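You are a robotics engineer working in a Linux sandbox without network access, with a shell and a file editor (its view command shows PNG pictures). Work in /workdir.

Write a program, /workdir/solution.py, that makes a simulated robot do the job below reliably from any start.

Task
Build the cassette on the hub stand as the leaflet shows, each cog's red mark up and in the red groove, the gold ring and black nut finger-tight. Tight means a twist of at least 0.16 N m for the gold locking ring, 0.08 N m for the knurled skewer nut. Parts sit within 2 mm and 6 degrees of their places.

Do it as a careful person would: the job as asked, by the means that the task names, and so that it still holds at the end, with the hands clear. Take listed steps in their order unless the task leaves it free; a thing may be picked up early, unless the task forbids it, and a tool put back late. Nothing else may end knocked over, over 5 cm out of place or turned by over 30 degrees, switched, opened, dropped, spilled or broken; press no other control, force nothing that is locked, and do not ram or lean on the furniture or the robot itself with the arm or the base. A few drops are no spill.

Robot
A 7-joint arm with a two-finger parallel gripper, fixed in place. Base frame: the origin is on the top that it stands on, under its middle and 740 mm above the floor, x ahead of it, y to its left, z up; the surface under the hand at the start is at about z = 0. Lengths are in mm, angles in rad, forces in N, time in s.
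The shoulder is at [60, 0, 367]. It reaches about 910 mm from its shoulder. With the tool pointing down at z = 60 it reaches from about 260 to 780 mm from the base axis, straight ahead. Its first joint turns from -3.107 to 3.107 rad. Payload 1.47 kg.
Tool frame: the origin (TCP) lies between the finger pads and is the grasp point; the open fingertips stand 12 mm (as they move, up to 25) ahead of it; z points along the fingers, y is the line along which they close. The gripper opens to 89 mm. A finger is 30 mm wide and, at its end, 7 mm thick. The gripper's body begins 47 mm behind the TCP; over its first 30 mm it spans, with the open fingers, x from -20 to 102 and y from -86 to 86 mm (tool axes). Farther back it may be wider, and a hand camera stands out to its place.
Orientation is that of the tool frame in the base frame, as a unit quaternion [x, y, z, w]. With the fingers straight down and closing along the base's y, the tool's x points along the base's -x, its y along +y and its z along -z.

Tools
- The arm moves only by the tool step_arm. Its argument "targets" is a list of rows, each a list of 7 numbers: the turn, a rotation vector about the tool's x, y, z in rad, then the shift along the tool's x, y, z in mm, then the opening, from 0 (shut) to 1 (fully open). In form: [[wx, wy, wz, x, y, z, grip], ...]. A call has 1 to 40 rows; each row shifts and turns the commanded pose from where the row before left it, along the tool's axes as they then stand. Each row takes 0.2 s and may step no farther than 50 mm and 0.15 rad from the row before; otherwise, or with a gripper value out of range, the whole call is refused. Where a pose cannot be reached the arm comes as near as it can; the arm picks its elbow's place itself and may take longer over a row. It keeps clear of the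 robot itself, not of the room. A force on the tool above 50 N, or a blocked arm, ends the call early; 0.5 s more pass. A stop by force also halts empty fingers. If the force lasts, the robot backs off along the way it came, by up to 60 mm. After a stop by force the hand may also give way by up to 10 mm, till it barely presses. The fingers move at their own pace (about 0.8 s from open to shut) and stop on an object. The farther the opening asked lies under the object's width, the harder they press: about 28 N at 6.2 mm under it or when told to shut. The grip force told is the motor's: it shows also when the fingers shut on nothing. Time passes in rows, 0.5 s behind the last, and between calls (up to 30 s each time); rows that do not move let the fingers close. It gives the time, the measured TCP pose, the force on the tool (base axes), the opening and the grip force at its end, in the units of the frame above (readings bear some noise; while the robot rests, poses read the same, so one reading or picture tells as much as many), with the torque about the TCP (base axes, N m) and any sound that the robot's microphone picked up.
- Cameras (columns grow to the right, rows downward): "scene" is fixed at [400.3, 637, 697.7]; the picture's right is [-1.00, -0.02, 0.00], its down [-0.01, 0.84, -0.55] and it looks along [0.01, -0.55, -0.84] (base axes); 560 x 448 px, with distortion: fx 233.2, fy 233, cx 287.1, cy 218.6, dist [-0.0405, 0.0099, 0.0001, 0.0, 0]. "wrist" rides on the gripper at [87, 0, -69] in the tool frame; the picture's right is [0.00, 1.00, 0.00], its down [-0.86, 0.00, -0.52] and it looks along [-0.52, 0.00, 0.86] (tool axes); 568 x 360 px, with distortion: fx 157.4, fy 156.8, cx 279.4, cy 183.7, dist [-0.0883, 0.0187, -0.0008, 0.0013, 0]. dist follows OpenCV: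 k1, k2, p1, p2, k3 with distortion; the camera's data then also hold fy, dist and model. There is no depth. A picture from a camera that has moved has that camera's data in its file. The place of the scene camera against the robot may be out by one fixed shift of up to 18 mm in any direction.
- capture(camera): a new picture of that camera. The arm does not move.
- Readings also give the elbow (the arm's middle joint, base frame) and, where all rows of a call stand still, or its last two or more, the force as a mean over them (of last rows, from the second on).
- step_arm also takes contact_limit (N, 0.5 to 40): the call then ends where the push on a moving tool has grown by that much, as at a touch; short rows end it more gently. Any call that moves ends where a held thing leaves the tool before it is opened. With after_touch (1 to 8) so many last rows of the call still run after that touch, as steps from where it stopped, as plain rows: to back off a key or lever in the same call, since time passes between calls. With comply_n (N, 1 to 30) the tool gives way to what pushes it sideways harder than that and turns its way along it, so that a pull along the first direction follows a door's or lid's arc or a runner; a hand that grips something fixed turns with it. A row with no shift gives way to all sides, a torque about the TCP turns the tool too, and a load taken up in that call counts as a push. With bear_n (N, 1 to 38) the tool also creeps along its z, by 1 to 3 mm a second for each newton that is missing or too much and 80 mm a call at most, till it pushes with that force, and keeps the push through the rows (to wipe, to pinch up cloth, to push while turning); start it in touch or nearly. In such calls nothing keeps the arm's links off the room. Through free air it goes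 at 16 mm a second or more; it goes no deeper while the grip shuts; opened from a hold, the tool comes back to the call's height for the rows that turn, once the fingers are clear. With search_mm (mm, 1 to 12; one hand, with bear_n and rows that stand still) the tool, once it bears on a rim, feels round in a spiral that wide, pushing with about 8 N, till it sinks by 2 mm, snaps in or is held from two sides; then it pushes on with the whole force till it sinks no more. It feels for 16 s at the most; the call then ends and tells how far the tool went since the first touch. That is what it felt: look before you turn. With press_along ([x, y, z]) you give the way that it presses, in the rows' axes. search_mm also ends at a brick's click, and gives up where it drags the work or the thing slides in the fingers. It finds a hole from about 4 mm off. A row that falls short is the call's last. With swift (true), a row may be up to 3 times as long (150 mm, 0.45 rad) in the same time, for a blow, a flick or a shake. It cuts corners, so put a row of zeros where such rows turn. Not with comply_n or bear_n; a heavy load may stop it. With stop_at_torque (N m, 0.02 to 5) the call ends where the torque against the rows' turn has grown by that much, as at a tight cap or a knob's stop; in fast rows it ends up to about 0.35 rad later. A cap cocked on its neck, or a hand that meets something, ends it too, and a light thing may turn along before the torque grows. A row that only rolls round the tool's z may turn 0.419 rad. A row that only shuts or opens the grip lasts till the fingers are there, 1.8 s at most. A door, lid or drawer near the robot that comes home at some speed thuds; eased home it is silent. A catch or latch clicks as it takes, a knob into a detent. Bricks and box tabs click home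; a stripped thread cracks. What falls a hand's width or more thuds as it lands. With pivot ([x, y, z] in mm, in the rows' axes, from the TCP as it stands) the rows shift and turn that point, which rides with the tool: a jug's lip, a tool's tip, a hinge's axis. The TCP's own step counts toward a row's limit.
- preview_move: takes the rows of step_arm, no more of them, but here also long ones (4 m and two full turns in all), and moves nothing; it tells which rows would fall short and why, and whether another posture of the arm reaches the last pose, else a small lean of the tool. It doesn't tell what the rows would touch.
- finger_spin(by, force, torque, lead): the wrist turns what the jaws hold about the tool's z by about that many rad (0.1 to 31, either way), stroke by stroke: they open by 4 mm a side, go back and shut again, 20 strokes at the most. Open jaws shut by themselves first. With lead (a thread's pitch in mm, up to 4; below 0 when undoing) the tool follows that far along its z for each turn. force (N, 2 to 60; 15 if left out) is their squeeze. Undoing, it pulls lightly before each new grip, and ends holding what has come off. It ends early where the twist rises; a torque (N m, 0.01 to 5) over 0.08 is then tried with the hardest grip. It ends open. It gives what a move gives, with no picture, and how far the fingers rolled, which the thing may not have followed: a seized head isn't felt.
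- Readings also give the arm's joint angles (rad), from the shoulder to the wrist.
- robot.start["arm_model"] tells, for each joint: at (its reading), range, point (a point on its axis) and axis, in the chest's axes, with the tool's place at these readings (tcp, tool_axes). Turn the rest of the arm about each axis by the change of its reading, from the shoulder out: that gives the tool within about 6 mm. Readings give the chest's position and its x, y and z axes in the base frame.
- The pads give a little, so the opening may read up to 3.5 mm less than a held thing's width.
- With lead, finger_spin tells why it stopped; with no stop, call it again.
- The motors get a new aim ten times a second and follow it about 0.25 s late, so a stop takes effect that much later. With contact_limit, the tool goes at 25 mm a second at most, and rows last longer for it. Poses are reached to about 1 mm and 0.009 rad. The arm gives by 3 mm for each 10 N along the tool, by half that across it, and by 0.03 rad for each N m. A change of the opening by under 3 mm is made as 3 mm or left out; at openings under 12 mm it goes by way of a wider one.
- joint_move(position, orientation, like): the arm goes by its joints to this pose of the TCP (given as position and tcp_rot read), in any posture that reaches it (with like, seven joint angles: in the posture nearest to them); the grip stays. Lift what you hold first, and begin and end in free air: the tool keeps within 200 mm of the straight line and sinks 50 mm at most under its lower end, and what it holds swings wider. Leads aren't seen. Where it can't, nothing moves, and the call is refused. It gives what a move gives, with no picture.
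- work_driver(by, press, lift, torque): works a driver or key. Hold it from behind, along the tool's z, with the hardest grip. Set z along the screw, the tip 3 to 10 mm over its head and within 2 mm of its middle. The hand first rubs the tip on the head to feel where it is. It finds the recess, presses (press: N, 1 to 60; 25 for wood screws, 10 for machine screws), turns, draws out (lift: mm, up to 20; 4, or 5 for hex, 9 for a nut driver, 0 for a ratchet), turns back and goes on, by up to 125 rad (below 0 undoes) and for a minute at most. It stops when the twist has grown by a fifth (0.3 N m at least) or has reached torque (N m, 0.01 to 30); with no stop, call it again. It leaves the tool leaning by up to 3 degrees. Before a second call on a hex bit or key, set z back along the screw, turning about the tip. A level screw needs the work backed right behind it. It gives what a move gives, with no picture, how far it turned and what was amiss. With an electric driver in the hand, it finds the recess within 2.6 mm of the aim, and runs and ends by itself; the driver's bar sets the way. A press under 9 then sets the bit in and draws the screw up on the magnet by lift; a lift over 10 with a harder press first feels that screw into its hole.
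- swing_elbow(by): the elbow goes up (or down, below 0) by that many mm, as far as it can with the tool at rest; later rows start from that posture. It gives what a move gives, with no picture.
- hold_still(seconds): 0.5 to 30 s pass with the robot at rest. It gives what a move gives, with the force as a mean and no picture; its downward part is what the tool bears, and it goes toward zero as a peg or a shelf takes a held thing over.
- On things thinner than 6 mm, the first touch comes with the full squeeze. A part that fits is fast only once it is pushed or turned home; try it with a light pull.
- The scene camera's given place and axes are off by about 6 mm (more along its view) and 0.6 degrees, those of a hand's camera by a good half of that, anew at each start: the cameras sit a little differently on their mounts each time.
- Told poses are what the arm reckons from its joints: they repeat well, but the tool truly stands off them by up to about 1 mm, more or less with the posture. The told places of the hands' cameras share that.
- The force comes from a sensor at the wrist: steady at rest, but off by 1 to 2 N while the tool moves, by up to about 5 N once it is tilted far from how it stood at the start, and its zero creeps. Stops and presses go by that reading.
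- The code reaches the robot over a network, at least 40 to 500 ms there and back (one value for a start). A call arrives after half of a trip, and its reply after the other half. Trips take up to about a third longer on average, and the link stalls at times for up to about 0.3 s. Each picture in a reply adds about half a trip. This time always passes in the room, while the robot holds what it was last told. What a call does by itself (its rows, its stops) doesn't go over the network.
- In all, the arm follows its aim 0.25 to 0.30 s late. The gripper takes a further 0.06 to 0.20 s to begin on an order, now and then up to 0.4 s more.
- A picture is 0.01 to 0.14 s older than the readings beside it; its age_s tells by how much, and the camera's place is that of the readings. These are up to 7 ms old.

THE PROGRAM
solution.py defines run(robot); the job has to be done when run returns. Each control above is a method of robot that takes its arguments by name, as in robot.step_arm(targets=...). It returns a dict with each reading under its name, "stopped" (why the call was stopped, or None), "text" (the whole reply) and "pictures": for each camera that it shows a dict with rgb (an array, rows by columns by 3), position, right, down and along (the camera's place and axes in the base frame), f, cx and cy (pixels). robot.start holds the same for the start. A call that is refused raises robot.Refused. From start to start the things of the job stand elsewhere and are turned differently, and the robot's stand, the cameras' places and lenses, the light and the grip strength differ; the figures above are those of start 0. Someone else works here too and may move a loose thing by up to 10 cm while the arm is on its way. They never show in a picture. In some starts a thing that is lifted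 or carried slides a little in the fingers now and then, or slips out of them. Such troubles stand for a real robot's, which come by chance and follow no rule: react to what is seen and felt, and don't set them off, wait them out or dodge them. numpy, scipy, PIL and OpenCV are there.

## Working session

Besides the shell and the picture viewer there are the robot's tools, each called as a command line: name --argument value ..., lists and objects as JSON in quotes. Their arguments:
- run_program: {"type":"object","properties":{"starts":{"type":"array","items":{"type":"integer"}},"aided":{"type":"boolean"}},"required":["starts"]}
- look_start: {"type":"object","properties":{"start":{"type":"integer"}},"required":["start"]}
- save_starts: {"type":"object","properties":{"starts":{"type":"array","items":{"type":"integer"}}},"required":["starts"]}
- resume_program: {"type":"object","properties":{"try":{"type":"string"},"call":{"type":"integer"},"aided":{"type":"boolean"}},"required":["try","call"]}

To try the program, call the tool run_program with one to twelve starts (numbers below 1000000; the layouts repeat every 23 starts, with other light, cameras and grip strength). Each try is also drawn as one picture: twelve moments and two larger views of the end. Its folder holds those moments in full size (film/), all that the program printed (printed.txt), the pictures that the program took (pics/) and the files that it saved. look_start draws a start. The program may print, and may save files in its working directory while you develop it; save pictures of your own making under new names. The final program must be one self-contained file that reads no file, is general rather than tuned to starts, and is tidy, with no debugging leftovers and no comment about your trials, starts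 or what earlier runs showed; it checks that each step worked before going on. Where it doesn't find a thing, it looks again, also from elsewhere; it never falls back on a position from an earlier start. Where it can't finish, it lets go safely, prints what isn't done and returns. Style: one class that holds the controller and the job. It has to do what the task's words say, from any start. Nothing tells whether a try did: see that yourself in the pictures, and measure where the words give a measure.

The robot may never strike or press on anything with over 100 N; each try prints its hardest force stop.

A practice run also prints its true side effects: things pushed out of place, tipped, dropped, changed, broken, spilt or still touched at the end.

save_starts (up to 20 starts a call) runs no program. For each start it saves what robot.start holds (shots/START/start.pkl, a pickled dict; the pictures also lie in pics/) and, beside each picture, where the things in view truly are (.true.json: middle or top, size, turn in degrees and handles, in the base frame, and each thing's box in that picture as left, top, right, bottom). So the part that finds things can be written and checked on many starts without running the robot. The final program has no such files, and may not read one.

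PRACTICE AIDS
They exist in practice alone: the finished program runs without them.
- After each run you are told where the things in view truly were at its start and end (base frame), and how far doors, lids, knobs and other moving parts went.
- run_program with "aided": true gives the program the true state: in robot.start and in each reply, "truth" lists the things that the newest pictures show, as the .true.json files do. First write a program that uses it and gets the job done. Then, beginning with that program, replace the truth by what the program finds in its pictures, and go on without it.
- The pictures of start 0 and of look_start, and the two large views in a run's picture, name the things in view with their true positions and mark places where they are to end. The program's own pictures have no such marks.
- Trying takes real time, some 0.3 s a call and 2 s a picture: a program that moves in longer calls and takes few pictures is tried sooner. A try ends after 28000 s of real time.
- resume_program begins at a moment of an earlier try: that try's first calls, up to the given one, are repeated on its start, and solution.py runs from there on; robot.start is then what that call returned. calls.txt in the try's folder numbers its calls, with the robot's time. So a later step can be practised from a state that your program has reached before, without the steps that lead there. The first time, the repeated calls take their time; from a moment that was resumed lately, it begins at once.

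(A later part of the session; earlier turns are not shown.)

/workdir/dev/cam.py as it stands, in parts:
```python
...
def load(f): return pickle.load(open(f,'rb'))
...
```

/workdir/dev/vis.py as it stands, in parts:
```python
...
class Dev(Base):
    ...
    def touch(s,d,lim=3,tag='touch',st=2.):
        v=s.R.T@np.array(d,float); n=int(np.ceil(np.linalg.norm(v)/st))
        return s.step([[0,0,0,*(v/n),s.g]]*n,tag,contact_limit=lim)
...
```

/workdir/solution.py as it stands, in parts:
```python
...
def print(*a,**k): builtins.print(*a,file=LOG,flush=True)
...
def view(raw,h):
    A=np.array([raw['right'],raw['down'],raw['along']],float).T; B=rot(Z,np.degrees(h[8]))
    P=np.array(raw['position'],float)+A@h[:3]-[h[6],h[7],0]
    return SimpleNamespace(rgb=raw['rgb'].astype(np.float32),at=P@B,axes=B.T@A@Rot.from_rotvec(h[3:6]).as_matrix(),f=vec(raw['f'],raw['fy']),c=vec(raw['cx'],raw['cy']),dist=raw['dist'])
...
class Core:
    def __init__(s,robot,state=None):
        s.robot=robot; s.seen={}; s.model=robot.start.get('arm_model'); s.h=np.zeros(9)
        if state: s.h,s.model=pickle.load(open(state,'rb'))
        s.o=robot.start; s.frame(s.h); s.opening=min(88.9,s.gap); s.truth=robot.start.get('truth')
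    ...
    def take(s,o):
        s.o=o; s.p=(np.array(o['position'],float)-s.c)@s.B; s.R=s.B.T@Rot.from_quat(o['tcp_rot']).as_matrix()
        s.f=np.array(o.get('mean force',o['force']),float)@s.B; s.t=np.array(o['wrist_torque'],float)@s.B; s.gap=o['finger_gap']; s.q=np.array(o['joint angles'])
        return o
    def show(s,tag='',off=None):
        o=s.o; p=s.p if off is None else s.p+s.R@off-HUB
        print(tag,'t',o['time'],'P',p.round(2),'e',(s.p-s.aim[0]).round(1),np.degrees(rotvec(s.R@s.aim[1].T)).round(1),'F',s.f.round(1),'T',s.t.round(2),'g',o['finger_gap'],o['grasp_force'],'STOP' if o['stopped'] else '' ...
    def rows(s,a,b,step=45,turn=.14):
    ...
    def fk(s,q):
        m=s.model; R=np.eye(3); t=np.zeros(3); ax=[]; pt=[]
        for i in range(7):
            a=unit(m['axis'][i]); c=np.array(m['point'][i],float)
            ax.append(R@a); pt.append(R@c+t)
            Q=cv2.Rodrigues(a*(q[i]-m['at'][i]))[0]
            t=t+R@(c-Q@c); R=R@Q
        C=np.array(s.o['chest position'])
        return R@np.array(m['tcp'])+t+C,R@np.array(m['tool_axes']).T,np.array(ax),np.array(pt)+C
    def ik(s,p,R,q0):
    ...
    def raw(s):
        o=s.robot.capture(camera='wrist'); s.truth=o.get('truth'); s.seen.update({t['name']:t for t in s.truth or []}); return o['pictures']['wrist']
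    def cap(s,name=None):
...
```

View /workdir/tmp/m.png

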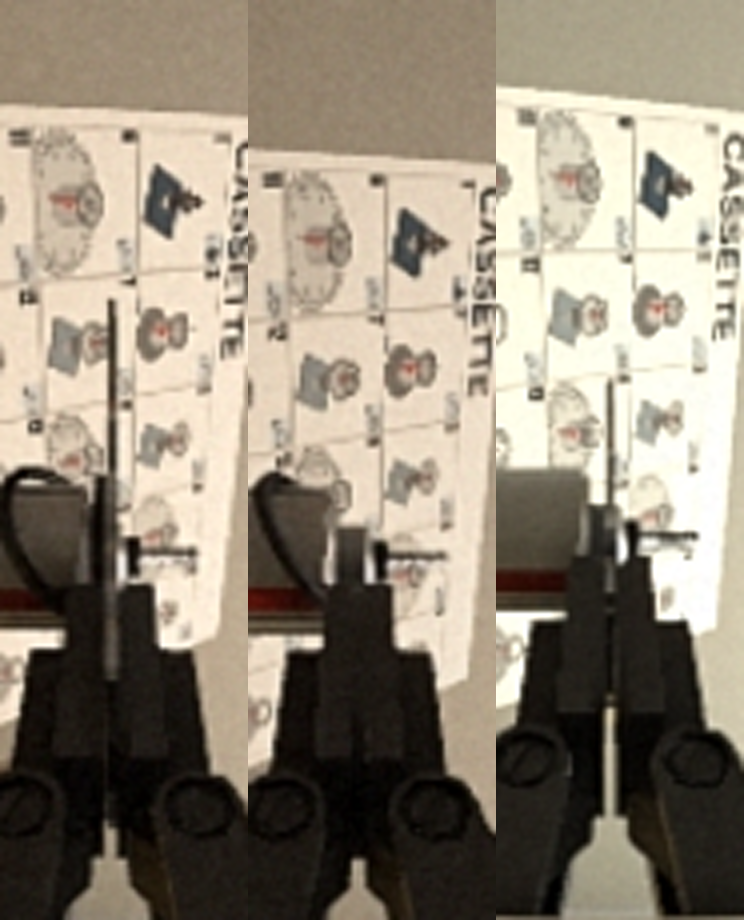

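```bash
cd /workdir
cat > dev/main.py <<'E'
"""Build a bicycle cassette on the hub stand.

All places are in the frame of the kit's board: the origin lies on the table under the
middle spacer peg, x runs along the row of pegs, y points to the hub and z is up.
Lengths are in mm and angles in degrees unless a name says otherwise.
"""
from types import SimpleNamespace

import cv2
import numpy as np
from scipy.ndimage import gaussian_filter1d, map_coordinates
from scipy.optimize import least_squares
from scipy.spatial.transform import Rotation

X, Y, Z = np.eye(3)
FLAT = np.eye(3)
FULL_OPENING = 88.9

BOARD_TOP = 12.0
PEGS = np.array([[x, 0.0, 23.5] for x in range(234, -235, -78)])
HUB = np.array([0.0, 191.9, 0.0])
SEAT, RIM, CLEAR = 126.0, 163.0, 240.0
# teeth: middle of the cog in its rack, tip radius
RACKED = {32: ((205, 252, 78.4), 66.5), 28: ((-205, 252, 70.0), 58.5),
          24: ((205, 205, 62.3), 50.5), 21: ((-205, 205, 56.0), 44.5),
          18: ((-205, 158, 50.3), 38.5), 16: ((205, 158, 46.0), 34.3)}
# teeth: middle of the toothed disc, turn, the tool's turn, width, depth in the fingers, height of the disc's middle over the cog's foot
LYING = {14: ((200, 80, 21.0), -25, -12.1, 60, 18.0, 1.0),
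         12: ((-200, 80, 24.0), 40, 10.0, 52, 19.5, 4.0)}
LOCKRING = np.array([-95.0, 70.0, 28.0])


def vec(*values):
    return np.array(values, float)


def norm(v):
    return np.linalg.norm(v, axis=-1)


def rot(axis, degrees):
    return Rotation.from_rotvec(np.radians(degrees) * np.array(axis) / norm(axis)).as_matrix()


def rotvec(matrix):
    return Rotation.from_matrix(matrix).as_rotvec()


def heading(v):
    return np.degrees(np.arctan2(v[1], v[0]))


def wrap(degrees):
    return (degrees + 180) % 360 - 180


def down(yaw, pitch=0):
    """Tool axes with the fingers down and the camera toward yaw; pitch 90 lays them level."""
    return rot(Z, yaw) @ rot(X, 180 - pitch)


def at_height(point, z):
    return vec(point[0], point[1], z)


def spokes(count, phase=0):
    angles = np.radians(phase + np.arange(count) * 360 / count)
    return np.c_[np.cos(angles), np.sin(angles), np.zeros(count)]


def grid(reach, step):
    """Level offsets on a square grid, shaped (n, 1, 3)."""
    line = np.arange(-reach, reach + 1e-6, step)
    return np.stack(np.meshgrid(line, line, [0.0]), -1).reshape(-1, 1, 3)


def make_view(picture, fit, wrist=True):
    """A picture with its camera in the board's frame; fit = camera mount error, board pose."""
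    mount = fit[:6] * wrist
    axes = np.array([picture["right"], picture["down"], picture["along"]], float).T
    board = rot(Z, fit[8])
    place = picture["position"] + axes @ mount[:3] - vec(fit[6], fit[7], 0)
    return SimpleNamespace(
        rgb=picture["rgb"], wrist=wrist, at=place @ board, dist=picture["dist"],
        axes=board.T @ axes @ Rotation.from_rotvec(mount[3:]).as_matrix(),
        f=vec(picture["f"], picture["fy"]), c=vec(picture["cx"], picture["cy"]))


def project(view, points):
    q = (points - view.at) @ view.axes
    depth = np.maximum(q[..., 2], 1e-3)
    x, y = q[..., 0] / depth, q[..., 1] / depth
    k1, k2, p1, p2, k3 = view.dist
    r = x * x + y * y
    gain = 1 + r * (k1 + r * (k2 + r * k3))
    return np.stack([x * gain + 2 * p1 * x * y + p2 * (r + 2 * x * x),
                     y * gain + 2 * p2 * x * y + p1 * (r + 2 * y * y)], -1) * view.f + view.c


def sample(image, view, points):
    pixels = np.clip(project(view, points), -1, 1000)
    return map_coordinates(image, [pixels[..., 1], pixels[..., 0]], order=1, mode="nearest")


def in_sight(view, points):
    """Which points lie in the picture and are not hidden by the gripper."""
    q = (points - view.at) @ view.axes
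    u, v = np.moveaxis(project(view, points), -1, 0)
    rows, columns = view.rgb.shape[:2]
    seen = (q[..., 2] > 0.35 * norm(q)) & (u > 4) & (u < columns - 5) & (v > 4) & (v < rows - 5)
    if view.wrist:
        aside, below = abs(u - view.c[0]), v - view.c[1] - 20
        seen &= (below < 78) & ((below < 0) | (aside < 52) | (aside > 95 + below))
    return seen


def channel(view, index):
    return np.log(view.rgb[..., index].astype(np.float32) + 25)


def band_mean(image, inner, outer):
    """Mean of the image over a ring around each pixel."""
    line = np.arange(-int(outer), int(outer) + 1)
    radius = np.hypot(*np.meshgrid(line, line))
    kernel = ((radius >= inner) & (radius <= outer)).astype(np.float32)
    return cv2.filter2D(image, -1, kernel / kernel.sum())


class CassetteBuilder:
    """Moves the arm in the board's frame and builds the cassette with it."""

    def __init__(self, robot):
        self.robot = robot
        self.model = robot.start.get("arm_model")
        self.reply = robot.start
        self.set_frame(np.zeros(9))
        self.opening = min(self.gap, FULL_OPENING)
        self.held_at, self.held_axes = np.zeros(3), FLAT
        self.went_in = {}

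    # ------------------------------------------------------------------ motion

    def set_frame(self, fit):
        self.fit = fit
        self.origin, self.board = vec(fit[6], fit[7], 0), rot(Z, fit[8])
        self.read(self.reply)
        self.aim = (self.p, self.axes)

    def read(self, reply):
        self.reply = reply
        self.p = (reply["position"] - self.origin) @ self.board
        self.axes = self.board.T @ Rotation.from_quat(reply["tcp_rot"]).as_matrix()
        self.force = vec(*reply.get("mean force", reply["force"])) @ self.board
        self.twist = reply["wrist_torque"][2]
        self.gap = reply["finger_gap"]
        self.joints = vec(*reply["joint angles"])

    def row(self, turn=(0, 0, 0), shift=(0, 0, 0)):
        return [*map(float, turn), *map(float, shift), self.opening / FULL_OPENING]

    def send(self, rows, **options):
        """Run rows; tell whether they ended early."""
        for first in range(0, len(rows), 40):
            self.read(self.robot.step_arm(targets=rows[first:first + 40], **options))
            if self.reply["stopped"] or "out of reach" in self.reply["text"]:
                self.aim = (self.p, self.axes)
                return True
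        return False

    def follow(self, legs, **options):
        """Go along legs (place, axes, mm per row); tell whether that ended early."""
        rows = []
        for place, axes, step in legs:
            start, start_axes = self.aim
            turn, shift = rotvec(start_axes.T @ axes), place - start
            count = max(1, int(np.ceil(max(norm(shift) / step, norm(turn) / 0.14) - 1e-6)))
            for k in range(count):
                now = start_axes @ Rotation.from_rotvec(turn * k / count).as_matrix()
                rows.append(self.row(turn / count, shift @ now / count))
            self.aim = (vec(*place), axes)
        return self.send(rows, **options)

    def glide(self, *legs):
        if self.follow(legs):
            raise RuntimeError(self.reply["stopped"] or "a place is out of reach")

    def feel(self, place, axes, step, limit):
        """Move until something is touched; tell whether it was."""
        touched = self.follow([(place, axes, step)], contact_limit=limit)
        if touched and "left the tool" in self.reply["text"]:
            raise RuntimeError(self.reply["stopped"])
        return touched

    def arrive(self, *legs):
        """Glide to a pose in free air and take out any drift of the commanded pose."""
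        self.glide(*legs)
        place, axes = self.aim
        if norm(self.p - place) > 1.3 or norm(rotvec(self.axes.T @ axes)) > 0.012:
            self.aim = (self.p, self.axes)
            self.glide((place, axes, 10))

    def grip(self, opening):
        self.opening = float(opening)
        self.send([self.row()])

    def forward(self, joints):
        """Tool pose and joint axes in the base frame for these joint angles."""
        turn, shift, lines = np.eye(3), vec(*self.reply["chest position"]), []
        for angle, zero, axis, point in zip(joints, *(self.model[k] for k in ("at", "axis", "point"))):
            lines.append((turn @ axis, turn @ point + shift))
            step = rot(axis, np.degrees(angle - zero))
            shift = shift + turn @ (point - step @ point)
            turn = turn @ step
        directions, points = np.swapaxes(lines, 0, 1)
        return (turn @ self.model["tcp"] + shift, turn @ np.transpose(self.model["tool_axes"]),
                directions, points)

    def posture(self, place, axes):
        """Elbow-up joint angles for a pose, and whether they reach it with a bent arm."""
        place, axes = self.origin + self.board @ place, self.board @ axes
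        bearing = heading(place - 250 * axes[:, 2] - 60 * X)
        if axes[2, 2] < -0.5:
            ideal = vec(np.radians(bearing), 0.1, 0, 2, 0, 1,
                        np.radians(wrap(bearing - heading(axes[:, 0]))))
        else:
            ideal = vec(np.radians(bearing), 0.9, 0, 1.56, 1.15, 1.9, 2.2)
        low, high = np.transpose(self.model["range"])
        joints = ideal
        for k in range(40):
            tip, tool, directions, points = self.forward(joints)
            error = np.r_[(place - tip) / 300, rotvec(axes @ tool.T)]
            jacobian = np.r_[np.cross(directions, tip - points).T / 300, directions.T]
            inverse = jacobian.T @ np.linalg.inv(jacobian @ jacobian.T + 1e-3 * np.eye(6))
            step = inverse @ error + 0.2 * (k < 25) * (np.eye(7) - inverse @ jacobian) @ (ideal - joints)
            joints = np.clip(joints + step / max(1, abs(step).max() / 0.3), low + 0.05, high - 0.05)
        return joints, norm(error) < 0.003 and joints[3] > 0.7

    def jump(self, place, axes):
        """Go to a pose by the joints, which also sets the elbow upright."""
        self.read(self.robot.joint_move(
            position=(self.origin + self.board @ place).tolist(),
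            orientation=Rotation.from_matrix(self.board @ axes).as_quat().tolist(),
            like=self.posture(place, axes)[0].tolist()))
        self.aim = (place, axes)
        if self.reply["stopped"]:
            self.aim = (self.p, self.axes)
            raise RuntimeError(self.reply["stopped"])

    # ------------------------------------------------------------------ vision

    def picture(self, camera="wrist"):
        return self.robot.capture(camera=camera)["pictures"][camera]

    def look(self):
        return make_view(self.picture(), self.fit)

    @staticmethod
    def spot_board(picture, wrist):
        """(score, x, y, yaw) of the row of spacers that has the blue stand beside it."""
        view = make_view(picture, np.zeros(9), wrist)
        places = (vec(300, 0, PEGS[0, 2]) + grid(800, 2)).reshape(801, 801, 3)
        red = channel(view, 0)
        blueness = channel(view, 2) - red
        plan = sample(red, view, places)
        inside, band, outside = (band_mean(plan, *r) for r in ((0, 6.5), (8.5, 10.5), (12.5, 15.5)))
        ring = (np.minimum(inside, outside) - band) * in_sight(view, places)
        peaks = (ring > 0.11) & (ring == cv2.dilate(ring, np.ones((15, 15))))
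        rings = places[peaks][np.argsort(-ring[peaks])[:60]]
        best = (0, 0, 0, 0)
        for first, second in np.argwhere(abs(norm(rings[:, None] - rings) - 156) < 9):
            for k in range(5):
                row = rings[first] + np.outer(np.arange(7) - k, rings[second] - rings[first]) / 2
                distance = norm(row[:, None] - rings)
                hit = distance.min(1) < 9
                if hit.sum() < 4:
                    continue
                along, middle = np.polyfit(PEGS[hit, 0], rings[distance.argmin(1)[hit]], 1)
                board = rot(Z, heading(along))
                stand = middle + (HUB + grid(55, 11)[:, 0]) @ board.T
                wood = np.median(sample(blueness, view, middle + (PEGS[1:] * X + [39, 25, 0]) @ board.T))
                blue = np.mean((sample(blueness, view, stand) > wood + 0.3) & in_sight(view, stand))
                if blue > 0.1:
                    best = max(best, (hit.sum() + 2 * blue, *middle[:2], heading(along)))
        return best

    @staticmethod
    def spot_disc(view, image, middle, radius, reach):
        """Middle of a level disc that is brighter in the image than what surrounds it."""
        rays = spokes(60)
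        pixel = norm(middle - view.at) / view.f[0]
        tries = middle + grid(reach, 0.75)
        contrast = (sample(image, view, tries + rays * (radius - pixel))
                    - sample(image, view, tries + rays * (radius + pixel)))
        middle = tries[contrast.mean(1).argmax(), 0]
        across = np.linspace(-2.5, 2.5, 41) * pixel
        terms = np.c_[rays[:, :2], np.ones(60)]
        for _ in range(2):
            profile = sample(image, view, middle + rays[:, None] * (radius + across)[:, None])
            edge = -gaussian_filter1d(profile, 5, axis=1, order=1, mode="nearest")
            edge = np.maximum(edge - 0.6 * edge.max(1, keepdims=True), 0)
            strength = edge.sum(1) + 1e-9
            offset = edge @ across / strength
            weight = trust = np.minimum(strength / np.median(strength), 1)
            for _ in range(4):
                change = np.linalg.lstsq(terms * weight[:, None], offset * weight, rcond=None)[0]
                weight = trust / np.hypot(1, (terms @ change - offset) * 4 / pixel)
            middle = middle + at_height(change, 0)
        return middle

    @staticmethod
    def spot_spoke_holes(view, reach):
        """Pairs (place, pixel) for the bright spoke holes in the hub's flange."""
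        holes = at_height(HUB, 118) + spokes(16) * 26.3
        seen = in_sight(view, holes)
        for z in (122, 135, 148, RIM):
            crossing = holes + (view.at - holes) * (z - 118) / (view.at[2] - 118)
            seen &= norm((crossing - HUB)[:, :2]) > 22
        holes = holes[seen]
        if len(holes) < 4:
            return []
        green = channel(view, 1)
        spots = cv2.GaussianBlur(green, (0, 0), 0.7) - cv2.GaussianBlur(green, (0, 0), 1.6)
        tries = holes + grid(reach, 0.4)
        tries = tries[np.minimum(sample(spots, view, tries), 0.15).mean(1).argmax()] + grid(1.5, 0.15)
        value = sample(spots, view, tries)
        weight = np.maximum(value - 0.6 * value.max(0), 1e-9)[..., None]
        found = project(view, (weight * tries).sum(0) / weight.sum(0))
        return [pair for pair, peak in zip(zip(holes, found), value.max(0)) if peak > 0.02]

    def adjust(self, pictures):
        """Fit the camera's mount and the board's pose to the pegs and spoke holes seen."""
        fit = self.fit
        for peg_reach, hole_reach in ((18, 0), (4, 6), (1.5, 1.5)):
            marks = []
            for picture in pictures:
                view = make_view(picture, fit)
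                pairs = [(peg, project(view, self.spot_disc(view, channel(view, 0), peg, 15.7, peg_reach)))
                         for peg in PEGS + Z / 2 if in_sight(view, peg + spokes(12) * (17 + peg_reach)).all()
                         and view.at[2] - peg[2] > 0.7 * norm(view.at - peg)]
                if hole_reach and view.at[2] > CLEAR:
                    pairs += self.spot_spoke_holes(view, hole_reach)
                if pairs:
                    marks.append((picture, *map(np.array, zip(*pairs))))

            def misses(trial):
                return np.concatenate([trial[:3] / 40, trial[3:6] * 12] + [
                    (project(make_view(picture, trial), places) - pixels).ravel()
                    for picture, places, pixels in marks])

            fit = least_squares(misses, fit, loss="soft_l1", f_scale=0.3, x_scale="jac").x
        left = abs(misses(fit))
        return fit, len(left) > 60 and np.median(left) < 0.3

    def survey(self):
        """Find the board, then measure it and the hand camera closely."""
        start = self.robot.start["pictures"]
        found = max(self.spot_board(start[name], name == "wrist") for name in ("scene", "wrist"))
        for bearing in (0, 35, -35, 70, -70):
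            if found[0] < 6:
                self.set_frame(np.zeros(9))
                self.jump(rot(Z, bearing) @ vec(520, 0, 380), down(bearing))
                found = max(self.spot_board(self.picture(name), name == "wrist") for name in ("scene", "wrist"))
            if found[0] < 6:
                continue
            self.set_frame(np.r_[np.zeros(6), found[1:]])
            self.jump(vec(0, 60, 320), down(-90))
            self.glide((vec(0, 110, 240), down(-90), 45))
            pictures = [self.picture()]
            found = self.spot_board(pictures[0], True)
            if found[0] < 6:
                continue
            self.set_frame(np.r_[np.zeros(6), found[1:]])
            for *way, yaw in (((0, 190, 228), -10), ((0, 190, 228), 70),
                              ((0, 60, 215), (0, 20, 110), 70), ((0, 40, 110), 0)):
                self.glide(*((vec(*place), down(yaw), 45) for place in way))
                pictures.append(self.picture())
            fit, sound = self.adjust(pictures)
            if sound:
                self.set_frame(fit)
                return
            self.glide((at_height(self.p, 320), self.axes, 45))
            found = (0,)
        raise RuntimeError("the kit was not found")

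    # ---------------------------------------------------------------- handling

    def hold(self, middle, axes):
        """Note how the part lies in the fingers, which have centred it between them."""
        self.held_at = (middle - self.p) @ self.axes * [1, 0, 1]
        self.held_axes = self.aim[1].T @ axes

    def over_hub(self, x, y, z, axes=FLAT):
        """Tool pose that puts the held part at this pose against the hub's axis."""
        tool = axes @ self.held_axes.T
        return HUB + [x, y, z] - tool @ self.held_at, tool

    def part(self):
        """Where the held part is, against the hub's axis."""
        return self.p + self.axes @ self.held_at - HUB

    def travel(self, place, axes, height):
        """Go to a pose by way of a height that clears what stands between."""
        start, start_axes = self.aim
        self.arrive((at_height(start, max(height, start[2])), start_axes, 45),
                    (at_height(place, max(height, place[2])), axes, 45), (place, axes, 45))

    def pick_lying(self, middle, turn, yaw, width, depth, least_lean=0):
        """Take a lying part by its edges, leaning the tool only as far as the reach needs."""
        for lean in range(least_lean, 31, 3):
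            axes = down(yaw) @ rot(Y, lean)
            place = middle - axes[:, 2] * depth
            if self.posture(place + 25 * Z, axes)[1]:
                break
        self.opening = width + 13
        self.arrive((place * [0.8, 1, 0] + max(self.aim[0][2], 110) * Z, axes, 45), (place + 25 * Z, axes, 45))
        if self.feel(place, axes, 5, 6) and self.p[2] > place[2] + 2:
            raise RuntimeError("the fingers met something beside the part")
        self.grip(width - 7)
        if abs(self.gap - width) > 3:
            raise RuntimeError("the fingers did not get the part")
        self.hold(middle, rot(Z, turn))

    def carry(self, height):
        """Lift an edge-held part off its peg and bring it over the skewer down to this height."""
        place, axes = self.aim
        self.arrive((place + 12 * Z, axes, 6), (place * [0.8, 1, 0] + CLEAR * Z, axes, 45),
                    (*self.over_hub(0, 0, 220), 45), (*self.over_hub(0, 0, 212), 8),
                    (*self.over_hub(0, 0, height), 20))

    def search(self, reach):
        """Let the robot feel round for the hole while it bears on the rim."""
        self.send([self.row()] * 2, bear_n=4, search_mm=reach, press_along=(-self.axes[2]).tolist())
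        self.aim = (self.p, self.axes)

    def let_go(self):
        self.grip(self.gap + 8)
        self.glide((at_height(self.aim[0], CLEAR), self.aim[1], 30))

    def stack_height(self, expected):
        """Press the top cog home with the fingertips; give the tool's height at the touch."""
        self.opening = 40
        self.arrive((at_height(HUB, expected + 33), down(0), 30))
        if not self.feel(at_height(HUB, expected + 18), down(0), 1, 3):
            raise RuntimeError("the top cog is missing")
        height = self.p[2]
        self.glide((at_height(HUB, CLEAR), down(0), 30))
        return height

    # ------------------------------------------------------------------- steps

    def thread_spacer(self):
        """Set the spacer off-centre on the rim, so that it tips, and draw it against the hub."""
        self.glide((*self.over_hub(-2.2, 2.2, RIM + 6), 20), (*self.over_hub(-2.2, 2.2, RIM - 0.5), 2.5))
        z = self.part()[2] - 2
        self.glide((*self.over_hub(-2.2, -2.2, z), 1))
        y = self.part()[1] + 0.4
        self.glide((*self.over_hub(-2.2, y, z), 5), (*self.over_hub(2.2, y, z), 1.2))
        x, y, _ = self.part()
        level = rot(Y, 6)
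        self.glide((*self.over_hub(x + 1.2, y, z - 2, level), 0.6), (*self.over_hub(x - 0.3, y, z - 2.5, level), 1))
        self.feel(*self.over_hub(x - 0.3, y, SEAT - 2, level), 3, 2.5)

    def fit_spacer(self, index):
        self.jump(vec(0, 10, 130), down(0))
        self.pick_lying(PEGS[index], 0, 0, 41, 20, least_lean=6)
        self.carry(RIM + 12)
        self.thread_spacer()
        self.let_go()

    def pick_racked(self, teeth):
        middle, radius = vec(*RACKED[teeth][0]), RACKED[teeth][1]
        axes = rot(Y, -10 if middle[0] > 0 else -5) @ down(0)
        place = middle - axes[:, 2] * (50 if teeth > 18 else 49)
        self.opening = 20
        self.travel(at_height(place, middle[2] + radius + 33), axes, CLEAR)
        if self.feel(place, axes, 5, 6):
            raise RuntimeError("the fingers met something beside the cog")
        self.grip(0)
        if not 0.7 < self.gap < 3.5:
            raise RuntimeError("the fingers did not get the cog")
        self.hold(middle, rot(Y, -5) @ rot([0, -1, 1], 180))

    def turn_over(self, side):
        """Legs that bring a cog from upright over its rack to level over the hub."""
        ways = (((side * 90, -90, 205), rot(Z, -40) @ rot(Y, 5) @ down(0, 5)),
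                ((-10, -90, 210), rot(Z, -85) @ rot(Y, 20) @ down(0, 30)),
                ((0, -30, 230), down(-150, 75)))
        return [(*self.over_hub(*place, tool @ self.held_axes), 45) for place, tool in ways]

    def carry_cog(self):
        place, axes = self.aim
        self.glide((place + 30 * Z, axes, 15), (at_height(place, 250), axes, 40),
                   *self.turn_over(np.sign(place[0])), (*self.over_hub(0, 0, 222), 45))
        self.jump(*self.over_hub(0, 0, 212))

    def thread_cog(self, side):
        x, y = self.went_in.get(side, (0, 0))
        self.glide((*self.over_hub(x, y, RIM + 5), 16))
        self.feel(*self.over_hub(x, y, RIM - 4), 1, 3)
        if self.part()[2] > RIM - 1.2:
            self.search(4)
        if self.part()[2] > RIM - 1.2:
            return False
        self.went_in[side] = self.part()[:2]
        return True

    def release_cog(self, teeth):
        self.feel(at_height(self.aim[0], SEAT), self.aim[1], 4, 3)
        self.opening = 8
        place, axes = self.aim
        self.glide(*[(place + 4 * Z, axes, 4)] * 3)
        out = place + 4 * Z - axes[:, 2] * (RACKED[teeth][1] - 18)
        self.glide((out, axes, 15), (out - 30 * axes[:, 2] + 10 * Z, axes, 30), (vec(0, 30, 240), axes, 45))

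    def fit_racked_cog(self, teeth):
        self.pick_racked(teeth)
        self.carry_cog()
        if not self.thread_cog(np.sign(RACKED[teeth][0][0])):
            raise RuntimeError("the cog does not go on")
        self.release_cog(teeth)

    def thread_lying_cog(self, foot):
        self.feel(*self.over_hub(0, 0, RIM + foot - 7), 1, 2.5)
        if self.part()[2] > RIM + foot - 1.3:
            self.search(4)

    def fit_lying_cog(self, teeth):
        middle, turn, yaw, width, depth, foot = LYING[teeth]
        self.pick_lying(vec(*middle), turn, yaw, width, depth)
        self.carry(RIM + foot + 5)
        self.thread_lying_cog(foot)
        self.grip(self.gap + 8)
        self.glide((self.aim[0] + 14 * Z, self.aim[1], 14))
        self.floor = self.stack_height({14: 160.3, 12: 165.3}[teeth])

    def screw(self, width, pitch, torque, lowest):
        """Run the held part down its thread, stroke by stroke, until it takes this torque."""
        axis = HUB
        z = self.p[2]
        for stroke in range(16):
            room = 2.7 - self.joints[6]
            count = int(room / 0.4)
            feed = pitch * 0.4 / (2 * np.pi)
            stopped = self.send([self.row((0, 0, 0.4), (0, 0, feed))] * count, stop_at_torque=torque / 2)
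            if stopped:
                stopped = self.send([self.row((0, 0, 0.03))] * 10, stop_at_torque=torque)
            z = max(z - count * feed, lowest + pitch)
            self.grip(width + 9)
            if stopped:
                return
            self.aim = (self.p, self.axes)
            self.glide((at_height(axis, z), down(heading(self.axes[:, 0])), 5))
            self.send([self.row((0, 0, -0.4))] * int((self.joints[6] + 2.7) / 0.4))
            self.grip(width - 7)

    def fit_lockring(self):
        self.pick_lying(LOCKRING, 0, 0, 39, 20.5)
        self.carry(179)
        self.feel(*self.over_hub(0, 0, 165), 1, 3)
        self.screw(39, 1.25, 0.24, self.floor + 0.7)
        self.aim = (self.p, self.axes)
        self.glide((at_height(self.p, 260), self.axes, 30))

    @staticmethod
    def nut_outline(view, foot):
        """Points just inside and just outside the outline of the nut standing at foot."""
        side = rot(Z, heading(foot - view.at))
        far, near = spokes(24)[np.r_[-6:7]] @ side.T, spokes(24)[6:19] @ side.T
        rays = np.r_[far, near, np.tile([side[:, 1], -side[:, 1]], (4, 1))]
        heights = np.r_[[20] * 13, [0] * 13, np.repeat([4, 8, 12, 16], 2)]
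        pixel = norm(foot - view.at) / view.f[0]
        return [rays * (9.5 + k * pixel) + np.outer(heights, Z) for k in (-1, 1)]

    def spot_nut(self, views):
        """Places of small, dark, round things, the likeliest first."""
        places = (vec(0, 110, 20) + grid(380, 2)).reshape(381, 381, 3)
        total, count = 0, 0.3
        for view in views:
            red = cv2.GaussianBlur(channel(view, 0), (0, 0), 1)
            around = np.sort([sample(red, view, places + ray * 22) for ray in spokes(12)], 0)[2]
            within = np.max([sample(red, view, places + ray * 5) for ray in spokes(6)], 0)
            seen = in_sight(view, places)
            for z, radius in ((20, 45), (50, 40), (85, 40), (SEAT + 4, 76), (170, 30)):
                crossing = places + (view.at - places) * (z - 20) / (view.at[2] - 20)
                seen &= norm((crossing - HUB)[..., :2]) > radius
            total, count = total + (around - within) * seen, count + seen
        score = (total / count).astype(np.float32)
        peaks = (score > 0.2) & (score == cv2.dilate(score, np.ones((21, 21))))
        return places[peaks][np.argsort(-score[peaks])]

    def measure_nut(self, view, foot, reach):
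        inside, outside = self.nut_outline(view, foot)
        red = channel(view, 0)
        tries = foot + grid(reach, reach / 20)
        contrast = np.minimum(sample(red, view, tries + outside) - sample(red, view, tries + inside), 0.7).mean(1)
        return tries[contrast.argmax(), 0], contrast.max()

    def find_nut(self):
        self.opening = FULL_OPENING
        self.jump(vec(0, 100, 260), down(-90))
        views = []
        for x in (130, -130):
            self.glide((vec(x, 70, 260), down(-90), 45))
            views.append(self.look())
        foot = self.spot_nut(views)[0]
        on_board = abs(foot[0]) < 298 and -31 < foot[1] < 276
        foot = at_height(foot, BOARD_TOP * on_board)
        away = foot - HUB
        bearing = heading((self.origin - 60 * X) @ self.board + foot)
        yaws = [bearing + turn for turn in range(-160, 161, 10)]
        yaw = max(yaws, key=lambda a: min(down(a)[:, 0] @ away + 2 * max(norm(away) - 135, 0), 100)
                  - abs(a - bearing) / 50 - max((foot + 110 * down(a)[:, 0])[1] - 270, 0) / 4)
        self.jump(at_height(self.aim[0], 270), down(yaw))
        self.travel(foot + 75 * Z, down(yaw), CLEAR)
        view = self.look()
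        for reach in (14, 2):
            foot, contrast = self.measure_nut(view, foot, reach)
        return foot, yaw

    def fit_nut(self):
        foot, yaw = self.find_nut()
        self.opening = 34
        self.arrive((foot + 50 * Z, down(yaw), 10))
        self.feel(foot + 33 * Z, down(yaw), 5, 6)
        self.grip(12)
        self.hold(foot, FLAT)
        place, axes = self.aim
        self.arrive((place + 12 * Z, axes, 6), (at_height(place, 250), axes, 45))
        self.jump(at_height(HUB, 250), down(0))
        self.held_axes = down(0).T
        self.arrive((*self.over_hub(0, 0, 195), 12))
        self.feel(*self.over_hub(0, 0, 170), 1, 2.5)
        self.screw(19, 1.0, 0.13, self.floor + 8)
        self.aim = (self.p, self.axes)
        self.glide((at_height(self.p, 280), self.axes, 30))

    def steps(self):
        steps = [("finding the kit", self.survey, ())]
        for index, teeth in enumerate([*RACKED, 14]):
            steps.append((f"spacer {index + 1}", self.fit_spacer, (index,)))
            steps.append((f"the {teeth}-tooth cog",
                          self.fit_racked_cog if teeth in RACKED else self.fit_lying_cog, (teeth,)))
        return steps + [("the 12-tooth cog", self.fit_lying_cog, (12,)),
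                        ("the gold ring", self.fit_lockring, ()), ("the nut", self.fit_nut, ())]

    def build(self):
        steps = self.steps()
        for done, (_, action, arguments) in enumerate(steps):
            try:
                action(*arguments)
            except (RuntimeError, self.robot.Refused) as trouble:
                print(f"Stopped: {trouble}. Not done:", ", ".join(name for name, *_ in steps[done:]))
                return


def run(robot):
    CassetteBuilder(robot).build()
E
cat > dev/wrap.py <<'E'


import pickle, sys, traceback
np.set_printoptions(suppress=True,linewidth=200)
LOG=open('log.txt','w')
def log(*a): print(*a,file=LOG,flush=True)
def fm(v,n=1): return '('+' '.join(f'{x:.{n}f}' for x in v)+')'
SKIP=('time','position','tcp_rot','force','wrist_torque','finger_gap','grasp_force','joint angles','elbow','chest position','chest axes','mean force',"joints allow a turn about the tool's z of")
class Dev(CassetteBuilder):
    n=0; truth=None; tag=''
    def read(s,o):
        new=o is not getattr(s,'reply',None); super().read(o)
        if not new: return
        s.n+=1
        st=[f.name for f in traceback.extract_stack()[:-1] if f.name not in('send','follow','glide','arrive','travel')]
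        near=norm(s.part()[:2])<12
        log(s.n,f"{o['time']:.0f}s",'/'.join(st[-2:]) if st[-1] in('feel','grip','jump','search') else st[-1],('H' if near else 'P')+fm(s.part() if near else s.p),'e'+fm(s.p-s.aim[0]) if norm(s.p-s.aim[0])<9 else '','F'+fm(s.force),f'T{s.twist:.2f} q7 {s.joints[6]:.1f}' if 'screw' in st else '','g',o['finger_gap'],'STOP' if o['stopped'] else '',*[l.replace('the commanded pose is now the measured one','=M')[:150] for l in o['text'].split('\n') if l.split(':')[0] not in SKIP and 'as much as was asked' not in l])
    def picture(s,camera='wrist'):
        o=s.robot.capture(camera=camera); s.n+=1; s.truth=o.get('truth'); r=o['pictures'][camera]
        pickle.dump(dict(raw=r,camera=camera,fit=s.fit,p=s.p,R=s.axes,truth=s.truth,gap=s.gap,tag=s.tag,by=traceback.extract_stack()[-3].name),open(f'p{s.n:03d}.pkl','wb')); return r
    def things(s,name):
        return [(t,(np.array(t['centre'])-s.origin)@s.board) for t in s.truth or [] if name in t['name']]
    def tru(s,name,zmin=110,cam='wrist'):
        if 'truth' not in s.robot.start: return
        s.picture(cam)
        for t,c in s.things(name):
            if c[2]>zmin: log('   TRUE',t['name'].replace(' tooth cog',''),fm(c-HUB),'yaw',round(wrap(t['yaw']-s.fit[8]),1),'tilt',t['tilt'],t['foot_top_z'],'mine',fm(s.part()))
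    def survey(s):
        super().survey(); log('fit',fm(s.fit,3)); pickle.dump((s.fit,s.model),open('state.pkl','wb'))
    def carry(s,h):
        super().carry(h); s.tru('',h-6)
    def carry_cog(s):
        super().carry_cog(); s.tru('cog',200); s.things('cog') or s.tru('cog',200,'scene')
    def let_go(s):
        super().let_go(); s.tru('spacer',s.z0)
    def screw(s,*a):
        s.tru('ring' if a[0]>30 else 'nut'); super().screw(*a); s.tru('ring' if a[0]>30 else 'nut')
    def grip(s,o):
        super().grip(o)
        if o in(48,28): s.tru('ring' if o>30 else 'nut')
    def find_nut(s):
        r=super().find_nut(); log('NUT',fm(r[0]),r[1],[fm(c) for t,c in s.things('nut')]); return r
    def build(s):
        for name,action,args in s.steps():
            if not s.want(name): continue
            log('==',name); s.tag=name; s.z0=120+4.9*args[0] if 'spacer' in name else 0
            try: action(*args)
            except (RuntimeError,s.robot.Refused) as e:
                log('TROUBLE',e); s.opening=s.gap+8 if s.gap>30 else 30
                s.send([s.row()]*4); s.aim=(s.p,s.axes)
                s.follow([(s.p-s.axes[:,2]*50,s.axes,15),(at_height(s.p-s.axes[:,2]*50,260),s.axes,30),(vec(0,30,260),s.axes,45)])
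                s.opening=88.9; s.jump(vec(0,60,260),down(-90)); s.grip(88.9); s.picture(); s.picture('scene')
                for t,c in s.things('cog'): log('   at',t['name'],fm(c),round(wrap(t['yaw']-s.fit[8])),t['tilt'])
                s.jump(vec(0,60,260),down(0))
    def want(s,name): return True
def run(robot): Dev(robot).build()
E
cat > tmp/kin2.py <<'E'
exec(open('dev/main.py').read())
import pickle,json
np.set_printoptions(suppress=True,linewidth=200)
def mk(st):
    o=pickle.load(open(f'shots/{st}/start.pkl','rb')); s=CassetteBuilder(SimpleNamespace(start=o))
    T=json.load(open(f'shots/{st}/pics/000_scene.true.json'))['things']; c={t['name']:np.array(t['centre']) for t in T}
    sp=np.array([t['centre'] for t in T if t['name']=='cog spacer']); d=sp[-1]-sp[0]
    s.set_frame(np.r_[np.zeros(6),(sp[0]+d/norm(d)*234)[:2],heading(d)]); return s
def track(s,q,place,axes):
    place,axes=s.origin+s.board@place,s.board@axes
    for k in range(6):
        tip,tool,d,p=s.forward(q); e=np.r_[(place-tip)/300,rotvec(axes@tool.T)]; J=np.r_[np.cross(d,tip-p).T/300,d.T]
        q=q+J.T@np.linalg.solve(J@J.T+1e-4*np.eye(6),e)
    return q
def walk(s,a,legs):
    q=s.posture(*a)[0]; out=[]
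    for p,R,step in legs:
        w=rotvec(a[1].T@R); n=int(np.ceil(max(norm(p-a[0])/step,norm(w)/.14)))
        for k in range(1,n+1):
            P=a[0]+(p-a[0])*k/n; Q=a[1]@Rotation.from_rotvec(w*k/n).as_matrix(); q=track(s,q,P,Q); out.append((q,P,Q))
        a=(p,R)
    return out
HAND=np.array([[x,y,z] for x in(-20,40,102) for y in(-55,0,55) for z in(-47,-77)]+[[x,0,25] for x in(-15,15)]+[[115,0,-90]],float)
if __name__=='__main__':
  for st in (0,1,3,4,7,8,9,14,18):
    s=mk(st); line=[]
    for n in (32,28,16):
        C=vec(*RACKED[n][0]); r=RACKED[n][1]; R=rot(Y,-10 if C[0]>0 else -5)@down(0); P=C-R[:,2]*50
        s.p=P; s.axes=R; s.aim=(P,R); s.hold(C,rot(Y,-5)@rot([0,-1,1],180))
        o=walk(s,(P,R),[(at_height(P,250),R,40),*s.turn_over(np.sign(C[0])),(*s.over_hub(0,0,222),45)])
        q=np.array([a[0] for a in o]); cl=999
        for _,p,Q in o:
            pts=p+np.r_[HAND,s.held_at+(spokes(32)*r)@s.held_axes.T]@Q.T
            cl=min(cl,np.hypot(norm((pts-HUB)[:,:2]),np.maximum(pts[:,2]-190,0)).min())
        line.append(f'{n}: n{len(o)} q4 {q[:,3].min():.2f} q6 {q[:,5].min():.1f},{q[:,5].max():.1f} q7 {q[:,6].max():.1f} hub {cl:.0f}')
    le=[]
    for C,yaw in ((PEGS[0],0),(PEGS[1],0),(vec(200,80,21),-12),(PEGS[6],0)):
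        le.append(next((l for l in range(0,31,3) if s.posture(C-(down(yaw)@rot(Y,l))[:,2]*19+25*Z,down(yaw)@rot(Y,l))[1]),None))
    print(st,' | '.join(line),le)
  print(np.array(s.model['range']))
E
python3 tmp/kin2.py
```

```text
0 32: n31 q4 0.64 q6 0.9,2.3 q7 2.3 hub 26 | 28: n32 q4 0.64 q6 0.4,2.3 q7 2.3 hub 26 | 16: n31 q4 0.64 q6 0.8,2.2 q7 2.3 hub 31 [6, 0, 0, 0]
1 32: n31 q4 -0.61 q6 0.8,2.8 q7 3.0 hub 26 | 28: n32 q4 -13.69 q6 0.4,17.5 q7 55.6 hub 26 | 16: n31 q4 -0.12 q6 -23.5,4.2 q7 22.9 hub 31 [12, 0, 0, 0]
3 32: n31 q4 -0.78 q6 0.8,2.5 q7 3.0 hub 26 | 28: n32 q4 -0.10 q6 0.4,2.5 q7 2.7 hub 26 | 16: n31 q4 -0.41 q6 0.8,2.7 q7 2.6 hub 31 [12, 0, 0, 0]
4 32: n31 q4 1.03 q6 0.9,1.9 q7 2.2 hub 26 | 28: n32 q4 1.38 q6 0.5,1.9 q7 2.2 hub 26 | 16: n31 q4 1.35 q6 0.7,1.9 q7 2.2 hub 31 [0, 0, 0, 0]
7 32: n31 q4 -0.79 q6 0.9,2.5 q7 3.0 hub 26 | 28: n32 q4 -0.29 q6 0.4,2.6 q7 2.7 hub 26 | 16: n31 q4 -0.26 q6 0.8,2.6 q7 2.7 hub 31 [12, 0, 3, 0]
8 32: n31 q4 -46.74 q6 -11.0,98.5 q7 28.4 hub 26 | 28: n32 q4 -5.28 q6 -16.9,5.0 q7 15.4 hub 26 | 16: n31 q4 -11.81 q6 -2.0,15.2 q7 1.7 hub 31 [18, 0, 3, 0]
9 32: n31 q4 -0.77 q6 0.9,2.4 q7 3.0 hub 26 | 28: n32 q4 -0.20 q6 0.4,2.5 q7 2.7 hub 26 | 16: n31 q4 -1.12 q6 0.8,3.0 q7 3.0 hub 31 [12, 0, 3, 0]
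14 32: n31 q4 -1.06 q6 -15.3,3.1 q7 32.9 hub 26 | 28: n32 q4 -9.29 q6 0.4,15.7 q7 15.2 hub 26 | 16: n31 q4 -5.34 q6 0.7,15.5 q7 16.0 hub 31 [12, 0, 0, 0]
18 32: n31 q4 -0.91 q6 0.8,2.8 q7 3.0 hub 26 | 28: n32 q4 -1.58 q6 0.4,3.2 q7 2.9 hub 26 | 16: n31 q4 -0.39 q6 0.8,8.9 q7 2.1 hub 31 [15, 0, 3, 0]
[[-3.05433  3.05433]
 [-2.02458  2.05949]
 [-3.05433  3.05433]
 [-0.05236  3.15905]
 [-3.05433  3.05433]
 [-1.65806  3.10669]
 [-3.05433  3.05433]]
```

```bash
cd /workdir && python3 - <<'E'
s=open('dev/main.py').read()
a=s.index("        ways = (((side * 90"); b=s.index("        return [(*self.over_hub(*place, tool")
s=s[:a]+'''        ways = (((side * 100, -80, 210), rot(Y, -10) @ rot(X, 15) @ down(-50)),
                ((side * 20, -50, 235), rot(Y, -10) @ rot(X, 50) @ down(-115)))
'''+s[b:]
open('dev/main.py','w').write(s)
E
python3 tmp/kin2.py | head -9
```

```text
0 32: n32 q4 1.10 q6 0.8,1.9 q7 2.1 hub 5 | 28: n32 q4 1.73 q6 0.4,2.0 q7 2.1 hub 16 | 16: n32 q4 1.23 q6 0.8,1.9 q7 2.1 hub 17 [6, 0, 0, 0]
1 32: n32 q4 1.31 q6 0.8,2.1 q7 2.2 hub 5 | 28: n32 q4 1.44 q6 0.4,2.1 q7 2.1 hub 16 | 16: n32 q4 1.29 q6 0.7,2.1 q7 2.2 hub 17 [12, 0, 0, 0]
3 32: n32 q4 1.13 q6 0.8,1.9 q7 2.2 hub 5 | 28: n32 q4 1.60 q6 0.4,2.0 q7 2.1 hub 16 | 16: n32 q4 1.20 q6 0.8,1.9 q7 2.2 hub 17 [12, 0, 0, 0]
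4 32: n32 q4 1.03 q6 0.7,1.7 q7 2.0 hub 5 | 28: n32 q4 2.14 q6 0.5,1.9 q7 2.0 hub 16 | 16: n32 q4 1.35 q6 0.7,1.7 q7 2.0 hub 17 [0, 0, 0, 0]
7 32: n32 q4 1.00 q6 0.9,1.9 q7 2.2 hub 5 | 28: n32 q4 1.61 q6 0.4,2.0 q7 2.1 hub 16 | 16: n32 q4 1.12 q6 0.8,1.9 q7 2.2 hub 17 [12, 0, 3, 0]
8 32: n32 q4 1.15 q6 0.8,2.1 q7 2.3 hub 5 | 28: n32 q4 1.34 q6 0.4,2.1 q7 2.2 hub 16 | 16: n32 q4 1.13 q6 0.8,2.1 q7 2.3 hub 17 [18, 0, 3, 0]
9 32: n32 q4 1.06 q6 0.9,1.9 q7 2.2 hub 5 | 28: n32 q4 1.59 q6 0.4,2.0 q7 2.1 hub 16 | 16: n32 q4 1.15 q6 0.8,1.9 q7 2.2 hub 17 [12, 0, 3, 0]
14 32: n32 q4 1.13 q6 0.7,2.2 q7 2.2 hub 5 | 28: n32 q4 1.28 q6 0.4,2.2 q7 2.1 hub 16 | 16: n32 q4 1.13 q6 0.7,2.2 q7 2.2 hub 17 [12, 0, 0, 0]
18 32: n32 q4 1.16 q6 0.8,2.0 q7 2.2 hub 5 | 28: n32 q4 1.43 q6 0.4,2.1 q7 2.2 hub 16 | 16: n32 q4 1.17 q6 0.8,2.0 q7 2.2 hub 17 [15, 0, 3, 0]
```

```bash
cd /workdir && sed -i 's/((side \* 100, -80, 210), rot/((side * 115, -90, 235), rot/; s/((side \* 20, -50, 235), rot/((side * 25, -65, 255), rot/' dev/main.py && python3 tmp/kin2.py | head -9 | cut -c1-150 && cat dev/main.py dev/wrap.py > solution.py && cat >> solution.py <<'E'
Dev.want=lambda s,n: any(k in n for k in ('finding','spacer 1','32-','spacer 2','28-','14-','12-','ring','nut')) if s.fit[7]<=0 else any(k in n for k in ('finding','spacer','nut'))
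Dev.floor=189
Dev.stack_height=lambda s,e: (s.glide((at_height(s.aim[0],240),s.aim[1],30)),189)[1]
E
```

```text
0 32: n32 q4 1.10 q6 0.9,1.9 q7 2.1 hub 7 | 28: n32 q4 1.73 q6 0.4,2.0 q7 2.1 hub 34 | 16: n32 q4 1.23 q6 0.8,1.9 q7 2.1 hub 29 [6, 0, 0, 0]
1 32: n32 q4 1.30 q6 0.8,2.1 q7 2.2 hub 7 | 28: n32 q4 1.44 q6 0.4,2.1 q7 2.1 hub 34 | 16: n32 q4 1.29 q6 0.7,2.1 q7 2.2 hub 29 [12, 0, 0, 0]
3 32: n32 q4 1.13 q6 0.8,1.9 q7 2.2 hub 7 | 28: n32 q4 1.60 q6 0.4,2.1 q7 2.1 hub 34 | 16: n32 q4 1.20 q6 0.8,1.9 q7 2.2 hub 29 [12, 0, 0, 0]
4 32: n32 q4 1.03 q6 0.8,1.7 q7 2.0 hub 7 | 28: n32 q4 2.14 q6 0.5,1.9 q7 2.0 hub 34 | 16: n32 q4 1.35 q6 0.7,1.7 q7 2.0 hub 29 [0, 0, 0, 0]
7 32: n32 q4 1.00 q6 0.9,1.9 q7 2.2 hub 7 | 28: n32 q4 1.61 q6 0.4,2.0 q7 2.1 hub 34 | 16: n32 q4 1.12 q6 0.8,1.9 q7 2.2 hub 29 [12, 0, 3, 0]
8 32: n32 q4 1.15 q6 0.8,2.1 q7 2.3 hub 7 | 28: n32 q4 1.33 q6 0.4,2.1 q7 2.2 hub 34 | 16: n32 q4 1.13 q6 0.8,2.1 q7 2.3 hub 29 [18, 0, 3, 0]
9 32: n32 q4 1.06 q6 0.9,1.9 q7 2.2 hub 7 | 28: n32 q4 1.59 q6 0.4,2.0 q7 2.1 hub 34 | 16: n32 q4 1.15 q6 0.8,1.9 q7 2.2 hub 29 [12, 0, 3, 0]
14 32: n32 q4 1.12 q6 0.7,2.2 q7 2.2 hub 7 | 28: n32 q4 1.28 q6 0.4,2.2 q7 2.1 hub 34 | 16: n32 q4 1.12 q6 0.7,2.2 q7 2.2 hub 29 [12, 0, 0, 0]
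18 32: n32 q4 1.16 q6 0.8,2.0 q7 2.2 hub 7 | 28: n32 q4 1.43 q6 0.4,2.1 q7 2.2 hub 34 | 16: n32 q4 1.17 q6 0.8,2.0 q7 2.2 hub 29 [15, 0, 3, 0]
```

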